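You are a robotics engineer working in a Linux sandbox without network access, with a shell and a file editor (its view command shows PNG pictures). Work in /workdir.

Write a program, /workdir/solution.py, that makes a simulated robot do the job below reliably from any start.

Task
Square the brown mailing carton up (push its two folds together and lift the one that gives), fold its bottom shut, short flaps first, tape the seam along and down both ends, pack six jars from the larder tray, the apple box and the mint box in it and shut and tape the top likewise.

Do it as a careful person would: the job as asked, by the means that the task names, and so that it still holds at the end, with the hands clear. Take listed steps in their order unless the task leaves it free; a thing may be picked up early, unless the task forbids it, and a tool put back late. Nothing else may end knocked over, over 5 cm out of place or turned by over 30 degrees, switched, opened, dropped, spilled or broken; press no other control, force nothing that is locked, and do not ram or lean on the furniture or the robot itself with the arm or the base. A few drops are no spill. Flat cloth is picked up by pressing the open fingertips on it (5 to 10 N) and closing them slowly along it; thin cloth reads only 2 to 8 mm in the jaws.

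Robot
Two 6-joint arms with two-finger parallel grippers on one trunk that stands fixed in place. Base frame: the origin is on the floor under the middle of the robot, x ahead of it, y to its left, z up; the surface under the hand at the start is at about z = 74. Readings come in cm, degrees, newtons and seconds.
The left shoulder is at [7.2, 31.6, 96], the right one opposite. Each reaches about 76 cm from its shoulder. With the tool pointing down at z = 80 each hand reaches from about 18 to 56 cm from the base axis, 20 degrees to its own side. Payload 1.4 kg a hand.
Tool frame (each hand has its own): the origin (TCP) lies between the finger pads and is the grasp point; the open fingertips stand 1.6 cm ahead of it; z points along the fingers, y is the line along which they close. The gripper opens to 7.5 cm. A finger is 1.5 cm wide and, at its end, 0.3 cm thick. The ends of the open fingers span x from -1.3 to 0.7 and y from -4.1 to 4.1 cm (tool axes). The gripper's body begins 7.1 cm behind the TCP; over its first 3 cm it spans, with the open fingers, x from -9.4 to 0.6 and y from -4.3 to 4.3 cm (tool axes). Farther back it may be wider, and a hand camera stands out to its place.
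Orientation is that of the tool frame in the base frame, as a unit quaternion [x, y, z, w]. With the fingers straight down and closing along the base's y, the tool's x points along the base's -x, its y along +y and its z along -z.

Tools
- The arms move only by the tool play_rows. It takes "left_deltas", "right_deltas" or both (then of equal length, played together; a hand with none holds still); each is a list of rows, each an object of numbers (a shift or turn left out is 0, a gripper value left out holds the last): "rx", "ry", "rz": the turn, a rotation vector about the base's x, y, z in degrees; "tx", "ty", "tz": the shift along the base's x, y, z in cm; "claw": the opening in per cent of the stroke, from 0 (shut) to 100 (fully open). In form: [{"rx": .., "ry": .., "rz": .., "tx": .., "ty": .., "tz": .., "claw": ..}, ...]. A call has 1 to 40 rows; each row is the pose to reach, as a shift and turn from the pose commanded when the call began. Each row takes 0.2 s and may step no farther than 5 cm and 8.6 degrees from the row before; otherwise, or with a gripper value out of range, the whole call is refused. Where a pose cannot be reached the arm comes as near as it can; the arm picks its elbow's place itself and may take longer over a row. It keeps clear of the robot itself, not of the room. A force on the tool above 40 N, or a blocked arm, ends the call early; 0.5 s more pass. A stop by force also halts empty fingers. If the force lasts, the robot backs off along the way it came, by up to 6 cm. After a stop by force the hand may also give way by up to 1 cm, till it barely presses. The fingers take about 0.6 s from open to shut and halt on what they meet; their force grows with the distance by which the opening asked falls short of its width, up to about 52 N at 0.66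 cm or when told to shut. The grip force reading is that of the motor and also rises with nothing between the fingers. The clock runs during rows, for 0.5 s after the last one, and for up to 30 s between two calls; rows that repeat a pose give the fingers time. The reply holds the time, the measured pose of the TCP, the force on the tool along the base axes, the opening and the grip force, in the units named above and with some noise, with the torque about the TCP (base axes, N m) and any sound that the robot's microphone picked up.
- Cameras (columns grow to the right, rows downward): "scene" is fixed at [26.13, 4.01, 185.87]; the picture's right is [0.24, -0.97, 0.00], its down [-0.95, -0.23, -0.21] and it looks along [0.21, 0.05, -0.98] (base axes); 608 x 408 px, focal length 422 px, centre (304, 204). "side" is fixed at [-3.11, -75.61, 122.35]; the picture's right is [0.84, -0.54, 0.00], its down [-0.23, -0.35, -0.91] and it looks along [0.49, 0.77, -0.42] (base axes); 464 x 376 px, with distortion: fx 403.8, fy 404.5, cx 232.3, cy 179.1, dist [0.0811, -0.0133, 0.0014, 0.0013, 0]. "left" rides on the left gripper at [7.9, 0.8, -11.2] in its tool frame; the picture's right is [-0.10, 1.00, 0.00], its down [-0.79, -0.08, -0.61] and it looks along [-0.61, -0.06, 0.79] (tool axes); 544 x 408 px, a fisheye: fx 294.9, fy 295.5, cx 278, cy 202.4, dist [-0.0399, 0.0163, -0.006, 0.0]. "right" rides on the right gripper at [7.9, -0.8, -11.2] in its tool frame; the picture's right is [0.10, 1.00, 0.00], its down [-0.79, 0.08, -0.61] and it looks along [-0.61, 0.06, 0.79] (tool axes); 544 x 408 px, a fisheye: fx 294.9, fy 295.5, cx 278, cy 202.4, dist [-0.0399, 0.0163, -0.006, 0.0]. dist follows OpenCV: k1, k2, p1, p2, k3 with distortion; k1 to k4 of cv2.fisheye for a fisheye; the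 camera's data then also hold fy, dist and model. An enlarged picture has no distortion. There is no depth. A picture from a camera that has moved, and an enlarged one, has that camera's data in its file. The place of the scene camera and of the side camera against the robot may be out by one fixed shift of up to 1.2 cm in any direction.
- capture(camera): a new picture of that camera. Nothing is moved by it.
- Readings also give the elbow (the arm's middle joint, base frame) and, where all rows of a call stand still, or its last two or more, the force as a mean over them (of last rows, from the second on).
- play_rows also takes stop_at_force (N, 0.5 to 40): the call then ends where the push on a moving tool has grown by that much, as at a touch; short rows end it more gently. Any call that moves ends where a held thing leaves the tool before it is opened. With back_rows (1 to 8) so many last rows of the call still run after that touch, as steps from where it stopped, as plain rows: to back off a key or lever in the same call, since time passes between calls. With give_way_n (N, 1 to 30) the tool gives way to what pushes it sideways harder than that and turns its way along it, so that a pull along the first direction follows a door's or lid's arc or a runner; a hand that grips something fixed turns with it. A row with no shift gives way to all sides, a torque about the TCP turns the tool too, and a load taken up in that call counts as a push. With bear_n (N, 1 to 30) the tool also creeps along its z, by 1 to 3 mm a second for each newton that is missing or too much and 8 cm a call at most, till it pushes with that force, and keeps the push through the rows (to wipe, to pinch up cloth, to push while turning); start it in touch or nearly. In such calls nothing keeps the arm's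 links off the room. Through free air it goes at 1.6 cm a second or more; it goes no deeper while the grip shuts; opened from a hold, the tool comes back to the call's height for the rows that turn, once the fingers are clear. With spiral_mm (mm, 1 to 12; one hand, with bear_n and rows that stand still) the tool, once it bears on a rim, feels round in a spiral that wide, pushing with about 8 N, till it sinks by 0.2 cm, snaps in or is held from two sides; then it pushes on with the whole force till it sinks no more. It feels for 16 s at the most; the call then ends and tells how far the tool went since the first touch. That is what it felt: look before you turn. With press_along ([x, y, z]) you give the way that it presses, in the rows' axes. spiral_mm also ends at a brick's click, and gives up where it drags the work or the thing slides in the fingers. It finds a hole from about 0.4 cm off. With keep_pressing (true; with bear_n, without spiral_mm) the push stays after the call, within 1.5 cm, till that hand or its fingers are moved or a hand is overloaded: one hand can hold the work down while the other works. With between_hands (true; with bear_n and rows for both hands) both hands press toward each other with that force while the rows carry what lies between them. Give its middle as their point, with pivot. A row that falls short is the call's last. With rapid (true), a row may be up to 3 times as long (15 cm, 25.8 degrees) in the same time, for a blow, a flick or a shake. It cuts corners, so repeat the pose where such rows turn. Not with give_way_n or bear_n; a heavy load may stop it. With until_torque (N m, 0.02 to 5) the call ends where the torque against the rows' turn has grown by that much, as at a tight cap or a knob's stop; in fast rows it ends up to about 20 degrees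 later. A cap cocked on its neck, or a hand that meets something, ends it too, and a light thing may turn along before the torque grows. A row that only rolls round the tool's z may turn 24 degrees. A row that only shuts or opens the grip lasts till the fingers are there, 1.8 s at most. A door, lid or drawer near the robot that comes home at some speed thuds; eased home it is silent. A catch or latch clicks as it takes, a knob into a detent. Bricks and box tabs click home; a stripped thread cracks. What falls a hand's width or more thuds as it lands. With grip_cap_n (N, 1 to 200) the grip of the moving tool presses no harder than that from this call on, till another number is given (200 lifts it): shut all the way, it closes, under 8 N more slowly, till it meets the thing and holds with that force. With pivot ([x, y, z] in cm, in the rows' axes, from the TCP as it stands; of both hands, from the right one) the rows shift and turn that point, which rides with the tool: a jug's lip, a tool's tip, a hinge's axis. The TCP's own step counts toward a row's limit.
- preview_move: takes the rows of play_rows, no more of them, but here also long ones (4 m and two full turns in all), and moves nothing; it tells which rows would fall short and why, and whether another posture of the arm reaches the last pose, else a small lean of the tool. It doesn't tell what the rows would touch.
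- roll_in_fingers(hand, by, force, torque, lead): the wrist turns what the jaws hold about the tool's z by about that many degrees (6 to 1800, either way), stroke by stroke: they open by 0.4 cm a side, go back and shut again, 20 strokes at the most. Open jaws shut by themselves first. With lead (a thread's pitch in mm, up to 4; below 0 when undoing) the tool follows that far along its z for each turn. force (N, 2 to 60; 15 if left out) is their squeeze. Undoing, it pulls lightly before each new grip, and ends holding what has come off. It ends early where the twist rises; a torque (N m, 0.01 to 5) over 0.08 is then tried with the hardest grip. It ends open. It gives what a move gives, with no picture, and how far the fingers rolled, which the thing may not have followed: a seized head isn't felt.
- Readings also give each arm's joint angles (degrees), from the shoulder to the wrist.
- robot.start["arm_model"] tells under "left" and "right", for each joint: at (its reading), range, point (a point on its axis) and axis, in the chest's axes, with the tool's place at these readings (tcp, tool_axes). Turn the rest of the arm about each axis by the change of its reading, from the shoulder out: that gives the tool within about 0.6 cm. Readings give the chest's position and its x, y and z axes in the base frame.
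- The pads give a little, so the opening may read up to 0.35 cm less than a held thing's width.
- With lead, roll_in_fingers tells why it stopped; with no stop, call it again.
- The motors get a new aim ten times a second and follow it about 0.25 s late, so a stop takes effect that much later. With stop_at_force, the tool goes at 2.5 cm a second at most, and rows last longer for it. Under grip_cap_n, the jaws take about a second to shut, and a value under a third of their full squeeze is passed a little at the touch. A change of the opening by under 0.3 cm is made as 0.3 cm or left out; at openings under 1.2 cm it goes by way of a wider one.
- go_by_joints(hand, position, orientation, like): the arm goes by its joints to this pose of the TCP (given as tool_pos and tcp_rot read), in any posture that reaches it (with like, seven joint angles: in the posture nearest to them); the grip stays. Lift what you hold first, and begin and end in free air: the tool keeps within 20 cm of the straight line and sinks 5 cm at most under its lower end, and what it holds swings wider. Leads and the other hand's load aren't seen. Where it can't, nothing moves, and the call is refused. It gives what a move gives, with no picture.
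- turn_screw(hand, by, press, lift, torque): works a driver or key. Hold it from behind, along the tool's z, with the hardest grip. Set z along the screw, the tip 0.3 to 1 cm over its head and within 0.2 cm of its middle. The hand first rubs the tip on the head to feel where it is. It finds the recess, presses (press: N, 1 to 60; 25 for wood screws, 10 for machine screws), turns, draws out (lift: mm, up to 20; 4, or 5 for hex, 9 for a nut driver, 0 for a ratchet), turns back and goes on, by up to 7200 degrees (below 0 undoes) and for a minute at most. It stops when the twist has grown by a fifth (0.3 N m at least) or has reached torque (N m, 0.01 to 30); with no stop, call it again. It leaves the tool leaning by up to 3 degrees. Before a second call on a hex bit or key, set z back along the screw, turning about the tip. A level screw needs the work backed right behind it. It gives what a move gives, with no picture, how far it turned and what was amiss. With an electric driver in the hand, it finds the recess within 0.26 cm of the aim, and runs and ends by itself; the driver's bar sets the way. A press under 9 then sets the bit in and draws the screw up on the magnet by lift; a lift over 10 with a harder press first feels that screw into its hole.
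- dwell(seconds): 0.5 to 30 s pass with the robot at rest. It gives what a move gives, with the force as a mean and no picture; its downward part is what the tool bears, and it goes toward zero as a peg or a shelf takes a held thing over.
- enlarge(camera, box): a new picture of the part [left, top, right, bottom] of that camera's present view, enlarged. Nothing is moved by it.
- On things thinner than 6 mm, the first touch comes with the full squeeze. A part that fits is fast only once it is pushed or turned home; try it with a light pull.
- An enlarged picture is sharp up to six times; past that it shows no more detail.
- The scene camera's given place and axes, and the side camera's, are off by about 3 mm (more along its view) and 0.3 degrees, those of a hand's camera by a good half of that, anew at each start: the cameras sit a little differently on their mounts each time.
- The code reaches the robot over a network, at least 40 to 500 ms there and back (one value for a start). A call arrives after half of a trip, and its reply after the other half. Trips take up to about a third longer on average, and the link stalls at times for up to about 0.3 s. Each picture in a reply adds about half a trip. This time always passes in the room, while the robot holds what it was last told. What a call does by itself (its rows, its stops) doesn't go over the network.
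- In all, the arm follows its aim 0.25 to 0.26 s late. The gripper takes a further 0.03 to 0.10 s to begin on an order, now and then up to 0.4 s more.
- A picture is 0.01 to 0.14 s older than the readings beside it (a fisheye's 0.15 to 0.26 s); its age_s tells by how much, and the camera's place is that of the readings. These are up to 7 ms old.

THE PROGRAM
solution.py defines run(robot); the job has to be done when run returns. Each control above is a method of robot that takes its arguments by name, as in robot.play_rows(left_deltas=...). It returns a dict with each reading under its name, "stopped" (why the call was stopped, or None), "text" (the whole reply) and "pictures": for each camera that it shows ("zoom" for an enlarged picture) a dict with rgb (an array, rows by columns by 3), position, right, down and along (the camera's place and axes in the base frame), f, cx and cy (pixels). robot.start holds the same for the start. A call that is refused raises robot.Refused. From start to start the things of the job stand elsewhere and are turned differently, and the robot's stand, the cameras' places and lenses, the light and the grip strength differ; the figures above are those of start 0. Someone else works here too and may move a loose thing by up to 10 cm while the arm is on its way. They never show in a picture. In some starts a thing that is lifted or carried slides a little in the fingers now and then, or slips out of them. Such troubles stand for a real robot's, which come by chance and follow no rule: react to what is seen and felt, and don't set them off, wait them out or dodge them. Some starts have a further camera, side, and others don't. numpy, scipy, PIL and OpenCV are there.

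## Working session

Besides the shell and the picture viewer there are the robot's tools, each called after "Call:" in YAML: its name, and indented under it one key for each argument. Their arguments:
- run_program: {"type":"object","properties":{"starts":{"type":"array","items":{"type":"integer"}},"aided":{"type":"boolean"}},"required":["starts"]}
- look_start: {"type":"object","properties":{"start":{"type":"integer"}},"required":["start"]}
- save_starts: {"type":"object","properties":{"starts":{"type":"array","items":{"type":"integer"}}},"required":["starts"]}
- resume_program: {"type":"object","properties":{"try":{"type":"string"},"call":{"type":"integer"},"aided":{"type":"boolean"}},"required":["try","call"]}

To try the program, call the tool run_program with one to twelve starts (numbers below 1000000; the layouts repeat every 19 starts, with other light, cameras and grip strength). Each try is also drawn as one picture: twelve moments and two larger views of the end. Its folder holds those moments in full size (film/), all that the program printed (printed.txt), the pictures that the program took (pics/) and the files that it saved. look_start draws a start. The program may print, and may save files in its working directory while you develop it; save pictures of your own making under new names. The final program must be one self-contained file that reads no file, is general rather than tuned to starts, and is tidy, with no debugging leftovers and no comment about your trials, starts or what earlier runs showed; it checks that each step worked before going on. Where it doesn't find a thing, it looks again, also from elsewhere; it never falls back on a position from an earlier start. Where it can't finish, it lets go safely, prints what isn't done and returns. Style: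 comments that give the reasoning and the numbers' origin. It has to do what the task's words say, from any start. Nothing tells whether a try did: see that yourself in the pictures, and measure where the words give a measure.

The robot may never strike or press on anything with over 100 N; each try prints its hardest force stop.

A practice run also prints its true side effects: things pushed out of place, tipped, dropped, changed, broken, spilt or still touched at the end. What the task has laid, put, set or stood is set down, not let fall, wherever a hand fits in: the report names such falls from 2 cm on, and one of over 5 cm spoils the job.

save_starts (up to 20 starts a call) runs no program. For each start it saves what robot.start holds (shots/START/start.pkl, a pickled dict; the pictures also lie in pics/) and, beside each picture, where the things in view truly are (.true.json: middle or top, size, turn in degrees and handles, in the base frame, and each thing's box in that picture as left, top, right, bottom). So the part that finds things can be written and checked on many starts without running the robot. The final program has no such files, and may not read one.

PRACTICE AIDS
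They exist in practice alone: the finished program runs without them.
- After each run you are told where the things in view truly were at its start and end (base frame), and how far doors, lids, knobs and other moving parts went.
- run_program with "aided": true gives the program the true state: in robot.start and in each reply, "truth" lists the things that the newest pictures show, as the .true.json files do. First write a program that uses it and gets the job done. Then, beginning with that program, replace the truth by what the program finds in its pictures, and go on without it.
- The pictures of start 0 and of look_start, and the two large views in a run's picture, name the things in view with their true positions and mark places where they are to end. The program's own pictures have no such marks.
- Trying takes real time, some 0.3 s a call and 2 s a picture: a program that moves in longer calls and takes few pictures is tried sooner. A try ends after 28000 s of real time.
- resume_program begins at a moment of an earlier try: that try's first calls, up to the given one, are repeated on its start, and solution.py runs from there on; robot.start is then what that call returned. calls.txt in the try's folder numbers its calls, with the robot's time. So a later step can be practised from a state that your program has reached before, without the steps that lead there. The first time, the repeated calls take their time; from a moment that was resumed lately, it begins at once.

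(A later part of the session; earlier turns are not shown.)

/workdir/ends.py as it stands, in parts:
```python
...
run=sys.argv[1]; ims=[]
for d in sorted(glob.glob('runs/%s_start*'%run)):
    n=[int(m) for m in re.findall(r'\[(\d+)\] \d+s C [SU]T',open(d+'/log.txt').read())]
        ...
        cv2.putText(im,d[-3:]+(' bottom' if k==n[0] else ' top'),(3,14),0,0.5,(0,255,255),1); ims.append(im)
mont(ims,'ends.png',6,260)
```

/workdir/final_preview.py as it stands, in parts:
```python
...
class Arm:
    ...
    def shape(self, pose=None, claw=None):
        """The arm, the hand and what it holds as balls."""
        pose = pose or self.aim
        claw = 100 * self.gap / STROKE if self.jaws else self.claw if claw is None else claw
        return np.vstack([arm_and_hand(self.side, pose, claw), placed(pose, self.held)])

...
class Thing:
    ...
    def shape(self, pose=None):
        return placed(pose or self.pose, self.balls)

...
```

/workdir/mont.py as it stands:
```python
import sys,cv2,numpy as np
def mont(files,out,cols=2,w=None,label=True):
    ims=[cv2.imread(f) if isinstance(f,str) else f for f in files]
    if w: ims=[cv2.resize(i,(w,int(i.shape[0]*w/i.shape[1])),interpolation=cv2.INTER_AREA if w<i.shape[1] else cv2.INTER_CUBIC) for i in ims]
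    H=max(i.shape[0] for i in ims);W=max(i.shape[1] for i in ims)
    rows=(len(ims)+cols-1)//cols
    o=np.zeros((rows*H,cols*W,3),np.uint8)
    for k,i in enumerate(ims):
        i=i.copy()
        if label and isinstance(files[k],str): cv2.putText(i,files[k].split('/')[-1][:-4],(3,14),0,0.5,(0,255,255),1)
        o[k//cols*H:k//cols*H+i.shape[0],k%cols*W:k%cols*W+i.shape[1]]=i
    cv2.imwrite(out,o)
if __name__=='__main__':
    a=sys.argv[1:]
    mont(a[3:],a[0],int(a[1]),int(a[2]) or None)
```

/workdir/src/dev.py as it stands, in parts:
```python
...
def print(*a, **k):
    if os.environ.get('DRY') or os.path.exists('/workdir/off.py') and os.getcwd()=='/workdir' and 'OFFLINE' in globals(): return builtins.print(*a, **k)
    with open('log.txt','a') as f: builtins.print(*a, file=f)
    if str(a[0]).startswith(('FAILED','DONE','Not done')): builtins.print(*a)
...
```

```bash
cd /workdir && cat > ends2.py <<'EOF'
import sys,glob,re,cv2,os,numpy as np
from mont import mont
run=sys.argv[1]; ims=[]
for d in sorted(glob.glob('runs/%s_start*'%run)):
    P=sorted((int(f.split('_')[0]),f.split('_')[1][:-4]) for f in os.listdir(d+'/pics') if f.endswith('png'))
    got=[P[i+2] for i in range(len(P)-2) if P[i][1]=='zoom' and P[i+1]==(P[i][0]+1,'right') and P[i+2][0]-P[i+1][0]>=9 and P[i+2][1]=='zoom']
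    print(d[-3:],[(g[0]) for g in got])
    for k,_ in got:
        im=cv2.imread('%s/pics/%03d_zoom.png'%(d,k)); h,w=im.shape[:2]; im=im[h//2-150:h//2+150,w//2-150:w//2+150].copy()
        cv2.putText(im,'%s pic %d'%(d[-3:],k),(3,14),0,0.5,(0,255,255),1); ims.append(im)
mont(ims,'ends.png',6,260)
EOF
python3 ends2.py 094
```

```text
242 [219, 495]
243 [216, 493]
244 [217, 484]
245 [252, 539]
246 [227, 275, 550]
247 [212, 488]
248 [212, 531]
249 [220, 495]
250 [217, 519]
251 [220, 297, 354, 413, 734]
252 [237, 579]
253 [209, 592]
```

View /workdir/ends.png

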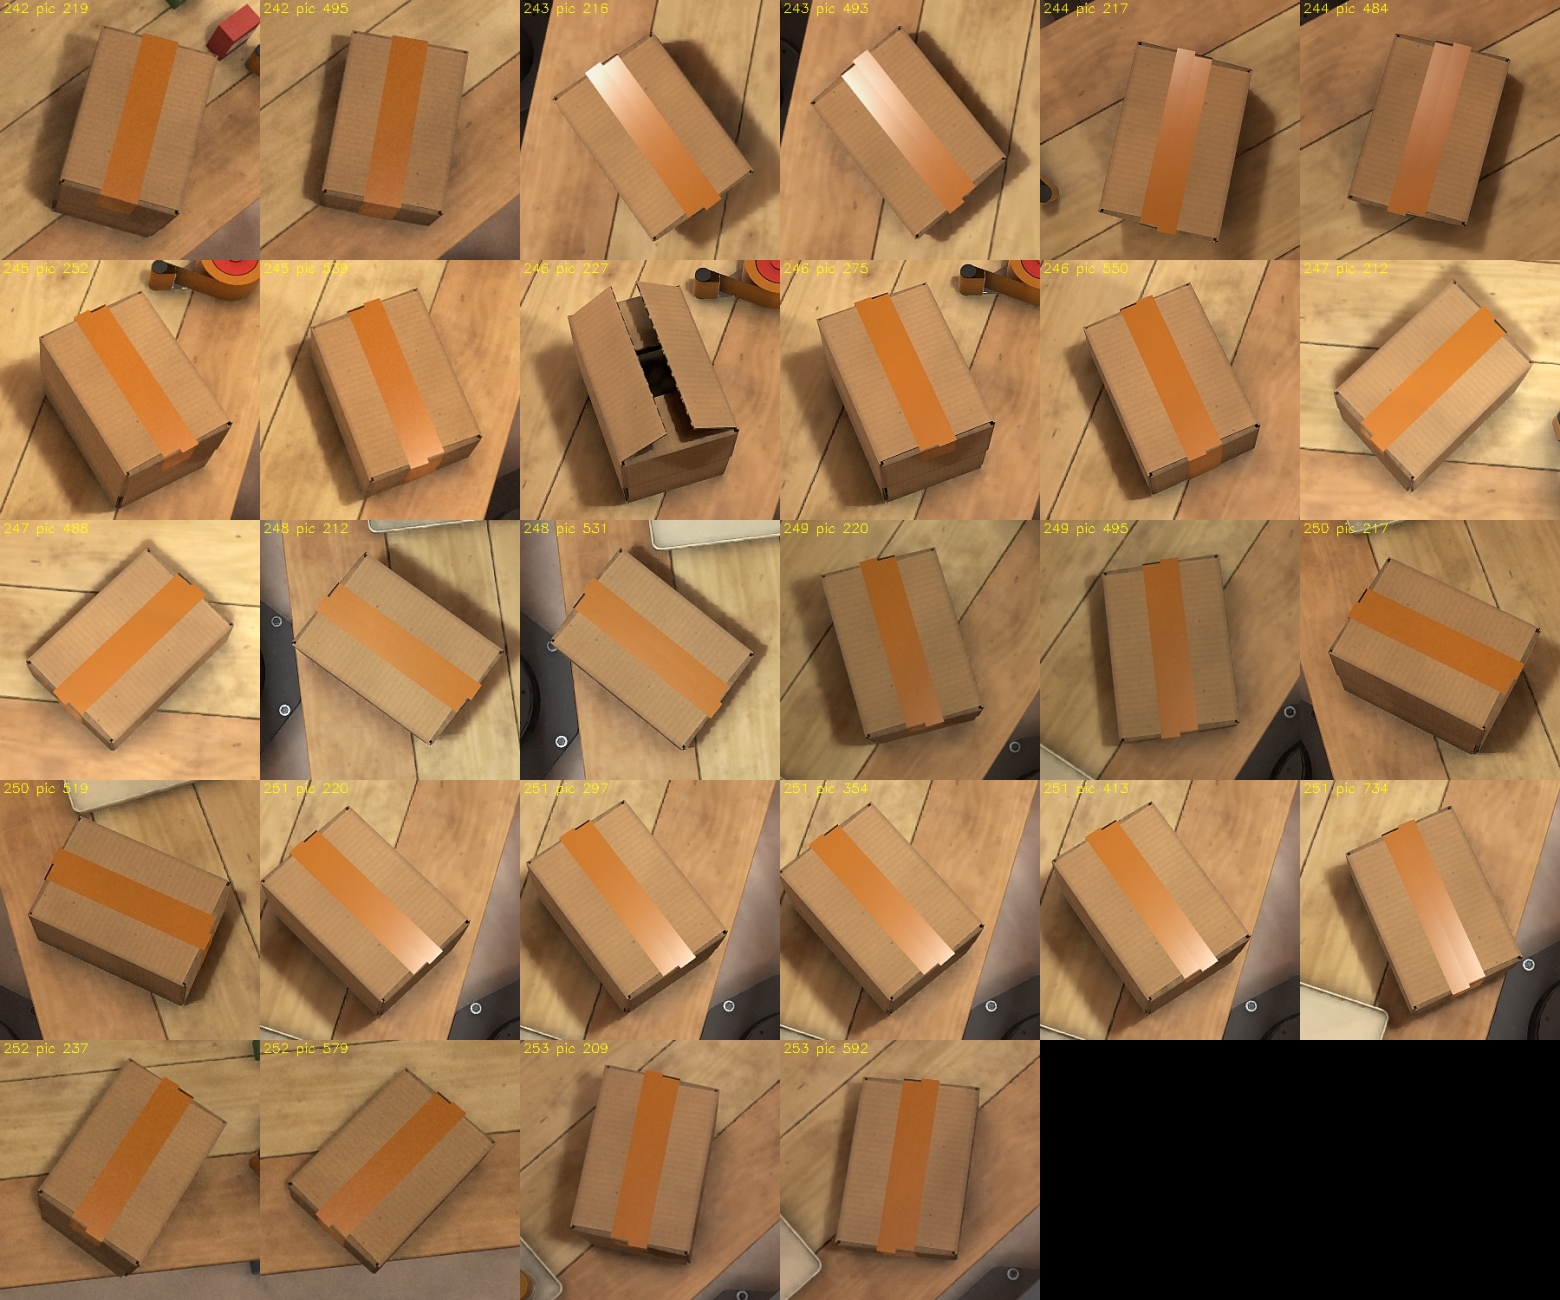

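```bash
cd /workdir && for s in 245 248 251 252 253; do echo "== $s"; ls runs/094_start$s/pics | grep png | sed 's/_zoom.png/z/; s/_right.png/R/; s/_left.png/L/; s/_scene.png/S/; s/_side.png/s/' | tail -n +35 | tr '\n' ' '; echo; done; cat runs/094_start252/printed.txt
```

```text
== 245
050R 067z 076z 080z 097z 100z 118z 131z 134z 143z 146z 152z 154z 160z 162z 167z 174z 177z 185z 189z 195R 202z 203R 212R 218z 219R 252z 256z 263z 267z 279z 282z 290z 293L 298z 307L 310L 315z 324L 327L 332z 341L 343L 355z 358S 359z 360z 361z 362z 363z 364z 367L 372z 381L 384L 389z 398L 400L 406z 415L 418R 424z 433R 435R 437R 442z 452R 454z 457z 462z 465z 470z 472z 476z 480z 483z 491z 495z 500R 506z 507R 539z 541R 553z 
== 248
109z 118z 121z 127z 129z 135z 137z 142z 148z 151z 159z 163z 169R 176z 177R 212z 216z 223z 226z 239z 242z 250z 253L 258z 268L 270L 275z 285L 287L 292z 302L 304L 309z 319L 321L 334L 339z 349L 351L 363L 369z 378L 381R 387z 396R 398R 411R 416z 425R 428z 431z 436z 438z 443z 446z 450z 454z 457z 464z 468z 474R 480z 481R 489R 491R 498z 499R 531z 533R 545z 
== 251
052R 070z 078z 082z 104z 116z 119z 129z 132z 138z 140z 146z 148z 153z 160z 163z 171z 176z 181R 188z 189R 220z 223z 226z 235z 238z 243R 249z 250R 259R 265z 266R 297z 299z 302z 311z 314z 318R 325z 326R 354z 357z 360z 368z 371z 376R 382z 383R 413z 417z 425z 428z 436z 439z 448z 451z 463z 466z 474z 476L 481z 491L 493L 498z 507L 509L 515z 524L 526L 531z 541L 543L 555L 560z 570L 572L 584L 589z 599L 602R 607z 616R 618R 620R 633R 638z 647R 649z 652z 658z 660z 665z 667z 671z 675z 678z 686z 690z 695R 701z 702R 734z 736R 748z 
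== 252
053R 056L 057R 059L 060R 063L 064R 067S 068z 069z 070z 071z 075R 093z 101z 105z 122z 134z 137z 146z 149z 154z 157z 162z 165z 169z 175z 178z 186z 190z 196R 203z 204R 237z 240z 249z 252z 265z 267z 276z 278L 284z 293L 295L 301z 310L 312L 318z 327L 329L 341z 344S 345z 346z 347z 348z 351L 356z 366L 368L 380L 385z 395L 397L 410L 415z 424L 428R 433z 442R 445R 457R 462z 468z 472z 476z 480z 488R 490z 494z 499z 501z 506z 508z 512z 517z 520z 527z 531z 536R 543z 544R 579z 580z 582R 594z 
== 253
051R 069z 089z 102z 105z 115z 118z 124z 126z 132z 135z 139z 146z 150z 157z 162z 168R 174z 175R 209z 212z 221z 224z 237z 240z 248z 251L 256z 266L 268L 273z 283L 285L 290z 300L 302L 307z 316z 319S 320z 321z 322z 323z 324z 325z 328L 339z 343S 344z 345z 346z 347z 348z 349z 352L 357z 367L 369L 374z 385L 388L 393z 403L 406R 417z 421S 422z 423z 424z 425z 426z 427z 430R 432R 445R 458R 463z 472R 474R 476R 489R 494z 503R 506z 509z 514z 516z 521z 523z 528z 532z 535z 542z 546z 551R 558z 559R 592z 594R 606z 609S 610z 611z 612z 613z 614z 615z 618R 630z 
Done: the carton is packed and taped.
```

View /workdir/runs/094_start252/film.png

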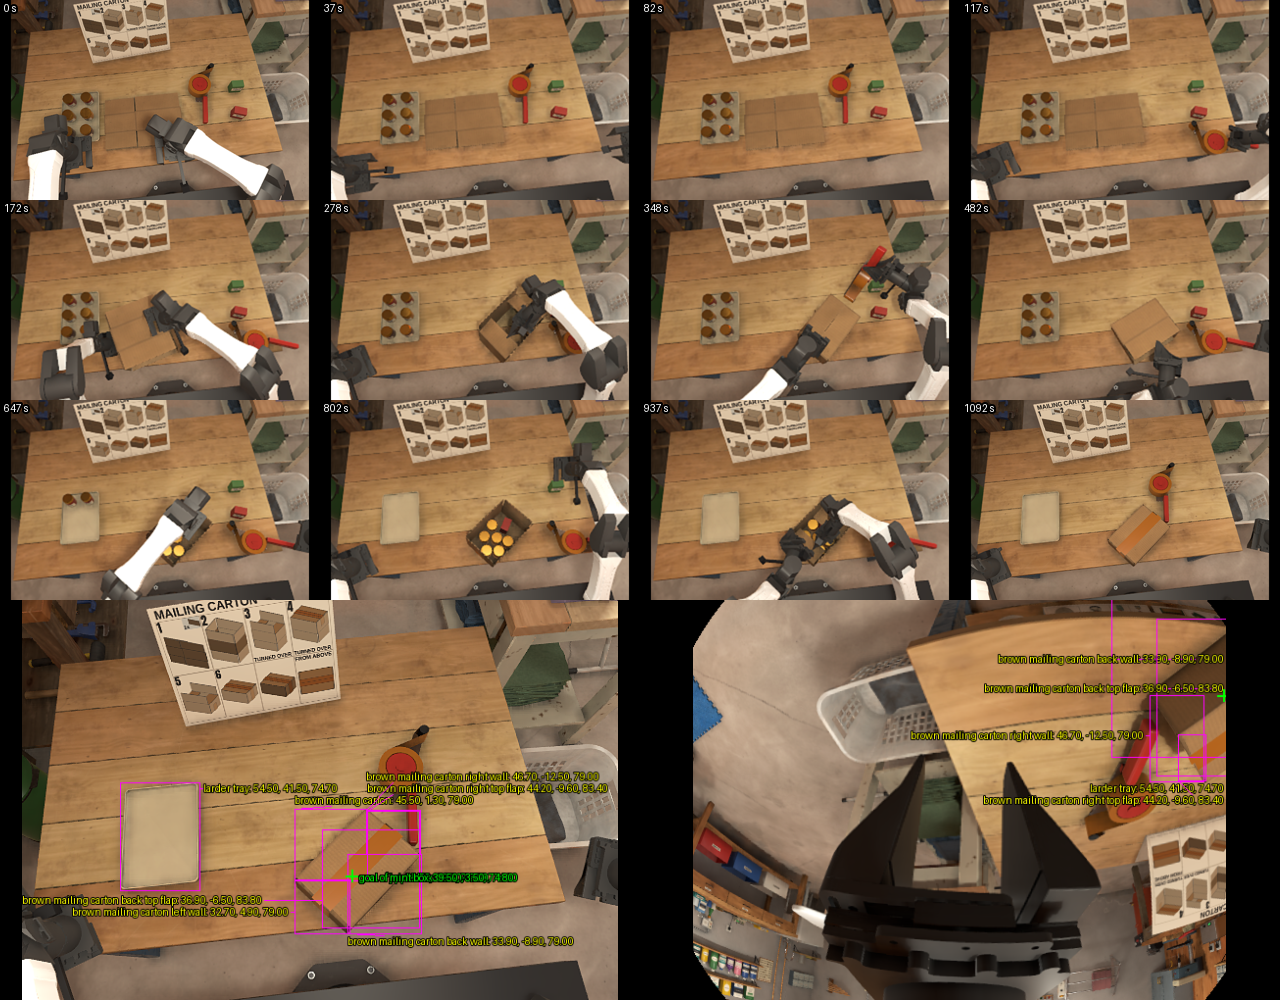

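```bash
cd /workdir && cmp solution.py final_0910.py && echo same && wc -l solution.py && ls runs | tail -15 && cat mont.py && ls runs/094_start253/pics | sed -n 1,5p && for s in 242 243 244 245 246 247 248 249 250 251 252 253; do echo "== $s"; cat runs/094_start$s/printed.txt | tail -8; done
```

```text
same
2768 solution.py
092_start237
092_start240
093_start237
094_start242
094_start243
094_start244
094_start245
094_start246
094_start247
094_start248
094_start249
094_start250
094_start251
094_start252
094_start253
import sys,cv2,numpy as np
def mont(files,out,cols=2,w=None,label=True):
    ims=[cv2.imread(f) if isinstance(f,str) else f for f in files]
    if w: ims=[cv2.resize(i,(w,int(i.shape[0]*w/i.shape[1])),interpolation=cv2.INTER_AREA if w<i.shape[1] else cv2.INTER_CUBIC) for i in ims]
    H=max(i.shape[0] for i in ims);W=max(i.shape[1] for i in ims)
    rows=(len(ims)+cols-1)//cols
    o=np.zeros((rows*H,cols*W,3),np.uint8)
    for k,i in enumerate(ims):
        i=i.copy()
        if label and isinstance(files[k],str): cv2.putText(i,files[k].split('/')[-1][:-4],(3,14),0,0.5,(0,255,255),1)
        o[k//cols*H:k//cols*H+i.shape[0],k%cols*W:k%cols*W+i.shape[1]]=i
    cv2.imwrite(out,o)
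if __name__=='__main__':
    a=sys.argv[1:]
    mont(a[3:],a[0],int(a[1]),int(a[2]) or None)
000_left.json
000_left.png
000_right.json
000_right.png
000_scene.json
== 242
Done: the carton is packed and taped.
== 243
Done: the carton is packed and taped.
== 244
Done: the carton is packed and taped.
== 245
Done: the carton is packed and taped.
== 246
Done: the carton is packed and taped.
== 247
Done: the carton is packed and taped.
== 248
Done: the carton is packed and taped.
== 249
Done: the carton is packed and taped.
== 250
Done: the carton is packed and taped.
== 251
Done: the carton is packed and taped.
== 252
Done: the carton is packed and taped.
== 253
Done: the carton is packed and taped.
```

```bash
cd /workdir && ls runs/094_start253 && ls runs/094_start253/pics/*.png | sed 's/.*pics\///' | tr '\n' ' ' | cut -c1-6000
```

```text
calls.txt
film
film.png
pics
printed.txt
solution.py
000_left.png 000_right.png 000_scene.png 000_side.png 002_scene.png 003_zoom.png 004_zoom.png 005_zoom.png 006_zoom.png 007_zoom.png 008_zoom.png 011_left.png 012_right.png 014_left.png 015_right.png 018_left.png 019_right.png 022_left.png 023_right.png 026_left.png 027_right.png 029_left.png 031_right.png 033_left.png 034_right.png 037_left.png 038_right.png 041_scene.png 042_zoom.png 043_zoom.png 044_zoom.png 045_zoom.png 046_zoom.png 047_zoom.png 051_right.png 069_zoom.png 089_zoom.png 102_zoom.png 105_zoom.png 115_zoom.png 118_zoom.png 124_zoom.png 126_zoom.png 132_zoom.png 135_zoom.png 139_zoom.png 146_zoom.png 150_zoom.png 157_zoom.png 162_zoom.png 168_right.png 174_zoom.png 175_right.png 209_zoom.png 212_zoom.png 221_zoom.png 224_zoom.png 237_zoom.png 240_zoom.png 248_zoom.png 251_left.png 256_zoom.png 266_left.png 268_left.png 273_zoom.png 283_left.png 285_left.png 290_zoom.png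 300_left.png 302_left.png 307_zoom.png 316_zoom.png 319_scene.png 320_zoom.png 321_zoom.png 322_zoom.png 323_zoom.png 324_zoom.png 325_zoom.png 328_left.png 339_zoom.png 343_scene.png 344_zoom.png 345_zoom.png 346_zoom.png 347_zoom.png 348_zoom.png 349_zoom.png 352_left.png 357_zoom.png 367_left.png 369_left.png 374_zoom.png 385_left.png 388_left.png 393_zoom.png 403_left.png 406_right.png 417_zoom.png 421_scene.png 422_zoom.png 423_zoom.png 424_zoom.png 425_zoom.png 426_zoom.png 427_zoom.png 430_right.png 432_right.png 445_right.png 458_right.png 463_zoom.png 472_right.png 474_right.png 476_right.png 489_right.png 494_zoom.png 503_right.png 506_zoom.png 509_zoom.png 514_zoom.png 516_zoom.png 521_zoom.png 523_zoom.png 528_zoom.png 532_zoom.png 535_zoom.png 542_zoom.png 546_zoom.png 551_right.png 558_zoom.png 559_right.png 592_zoom.png 594_right.png 606_zoom.png 609_scene.png 610_zoom.png 611_zoom.png 612_zoom.png 613_zoom.png 614_zoom.png 615_zoom.png 618_right.png 630_zoom.png 
```

```bash
cd /workdir && P=runs/094_start253/pics; python3 mont.py m1.png 4 420 $P/300_left.png $P/302_left.png $P/307_zoom.png $P/316_zoom.png $P/319_scene.png $P/328_left.png $P/339_zoom.png $P/343_scene.png $P/352_left.png $P/357_zoom.png $P/406_right.png $P/417_zoom.png $P/421_scene.png $P/430_right.png $P/606_zoom.png $P/609_scene.png; sed -n 300,360p runs/094_start253/calls.txt | tr '\n' ';'
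```

```text
300 653.0 s capture;301 653.3 s enlarge;302 653.7 s enlarge;303 654.1 s enlarge;304 654.4 s enlarge;305 654.8 s enlarge;306 655.2 s enlarge;307 658.9 s play_rows;308 662.7 s play_rows;309 663.0 s capture;310 664.3 s play_rows;311 666.7 s play_rows;312 668.2 s play_rows;313 669.8 s play_rows;314 670.0 s enlarge;315 675.7 s play_rows;316 677.8 s play_rows;317 681.4 s play_rows;318 682.7 s play_rows;319 684.3 s play_rows;320 685.8 s play_rows;321 687.0 s play_rows;322 689.3 s play_rows;323 689.6 s capture;324 695.0 s play_rows;325 695.3 s capture;326 696.5 s play_rows;327 698.9 s play_rows;328 700.6 s play_rows;329 702.2 s play_rows;330 702.4 s enlarge;331 713.2 s play_rows;332 717.8 s play_rows;333 720.0 s play_rows;334 723.5 s play_rows;335 725.2 s play_rows;336 726.8 s play_rows;337 729.2 s play_rows;338 730.4 s play_rows;339 732.7 s play_rows;340 733.0 s capture;341 742.3 s play_rows;342 747.3 s play_rows;343 747.5 s capture;344 748.8 s play_rows;345 751.2 s play_rows;346 752.7 s play_rows;347 754.3 s play_rows;348 754.5 s enlarge;349 760.4 s play_rows;350 762.5 s play_rows;351 766.1 s play_rows;352 767.8 s play_rows;353 769.4 s play_rows;354 770.9 s play_rows;355 772.1 s play_rows;356 774.4 s play_rows;357 774.6 s capture;358 778.6 s play_rows;359 784.7 s play_rows;360 784.9 s capture;
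```

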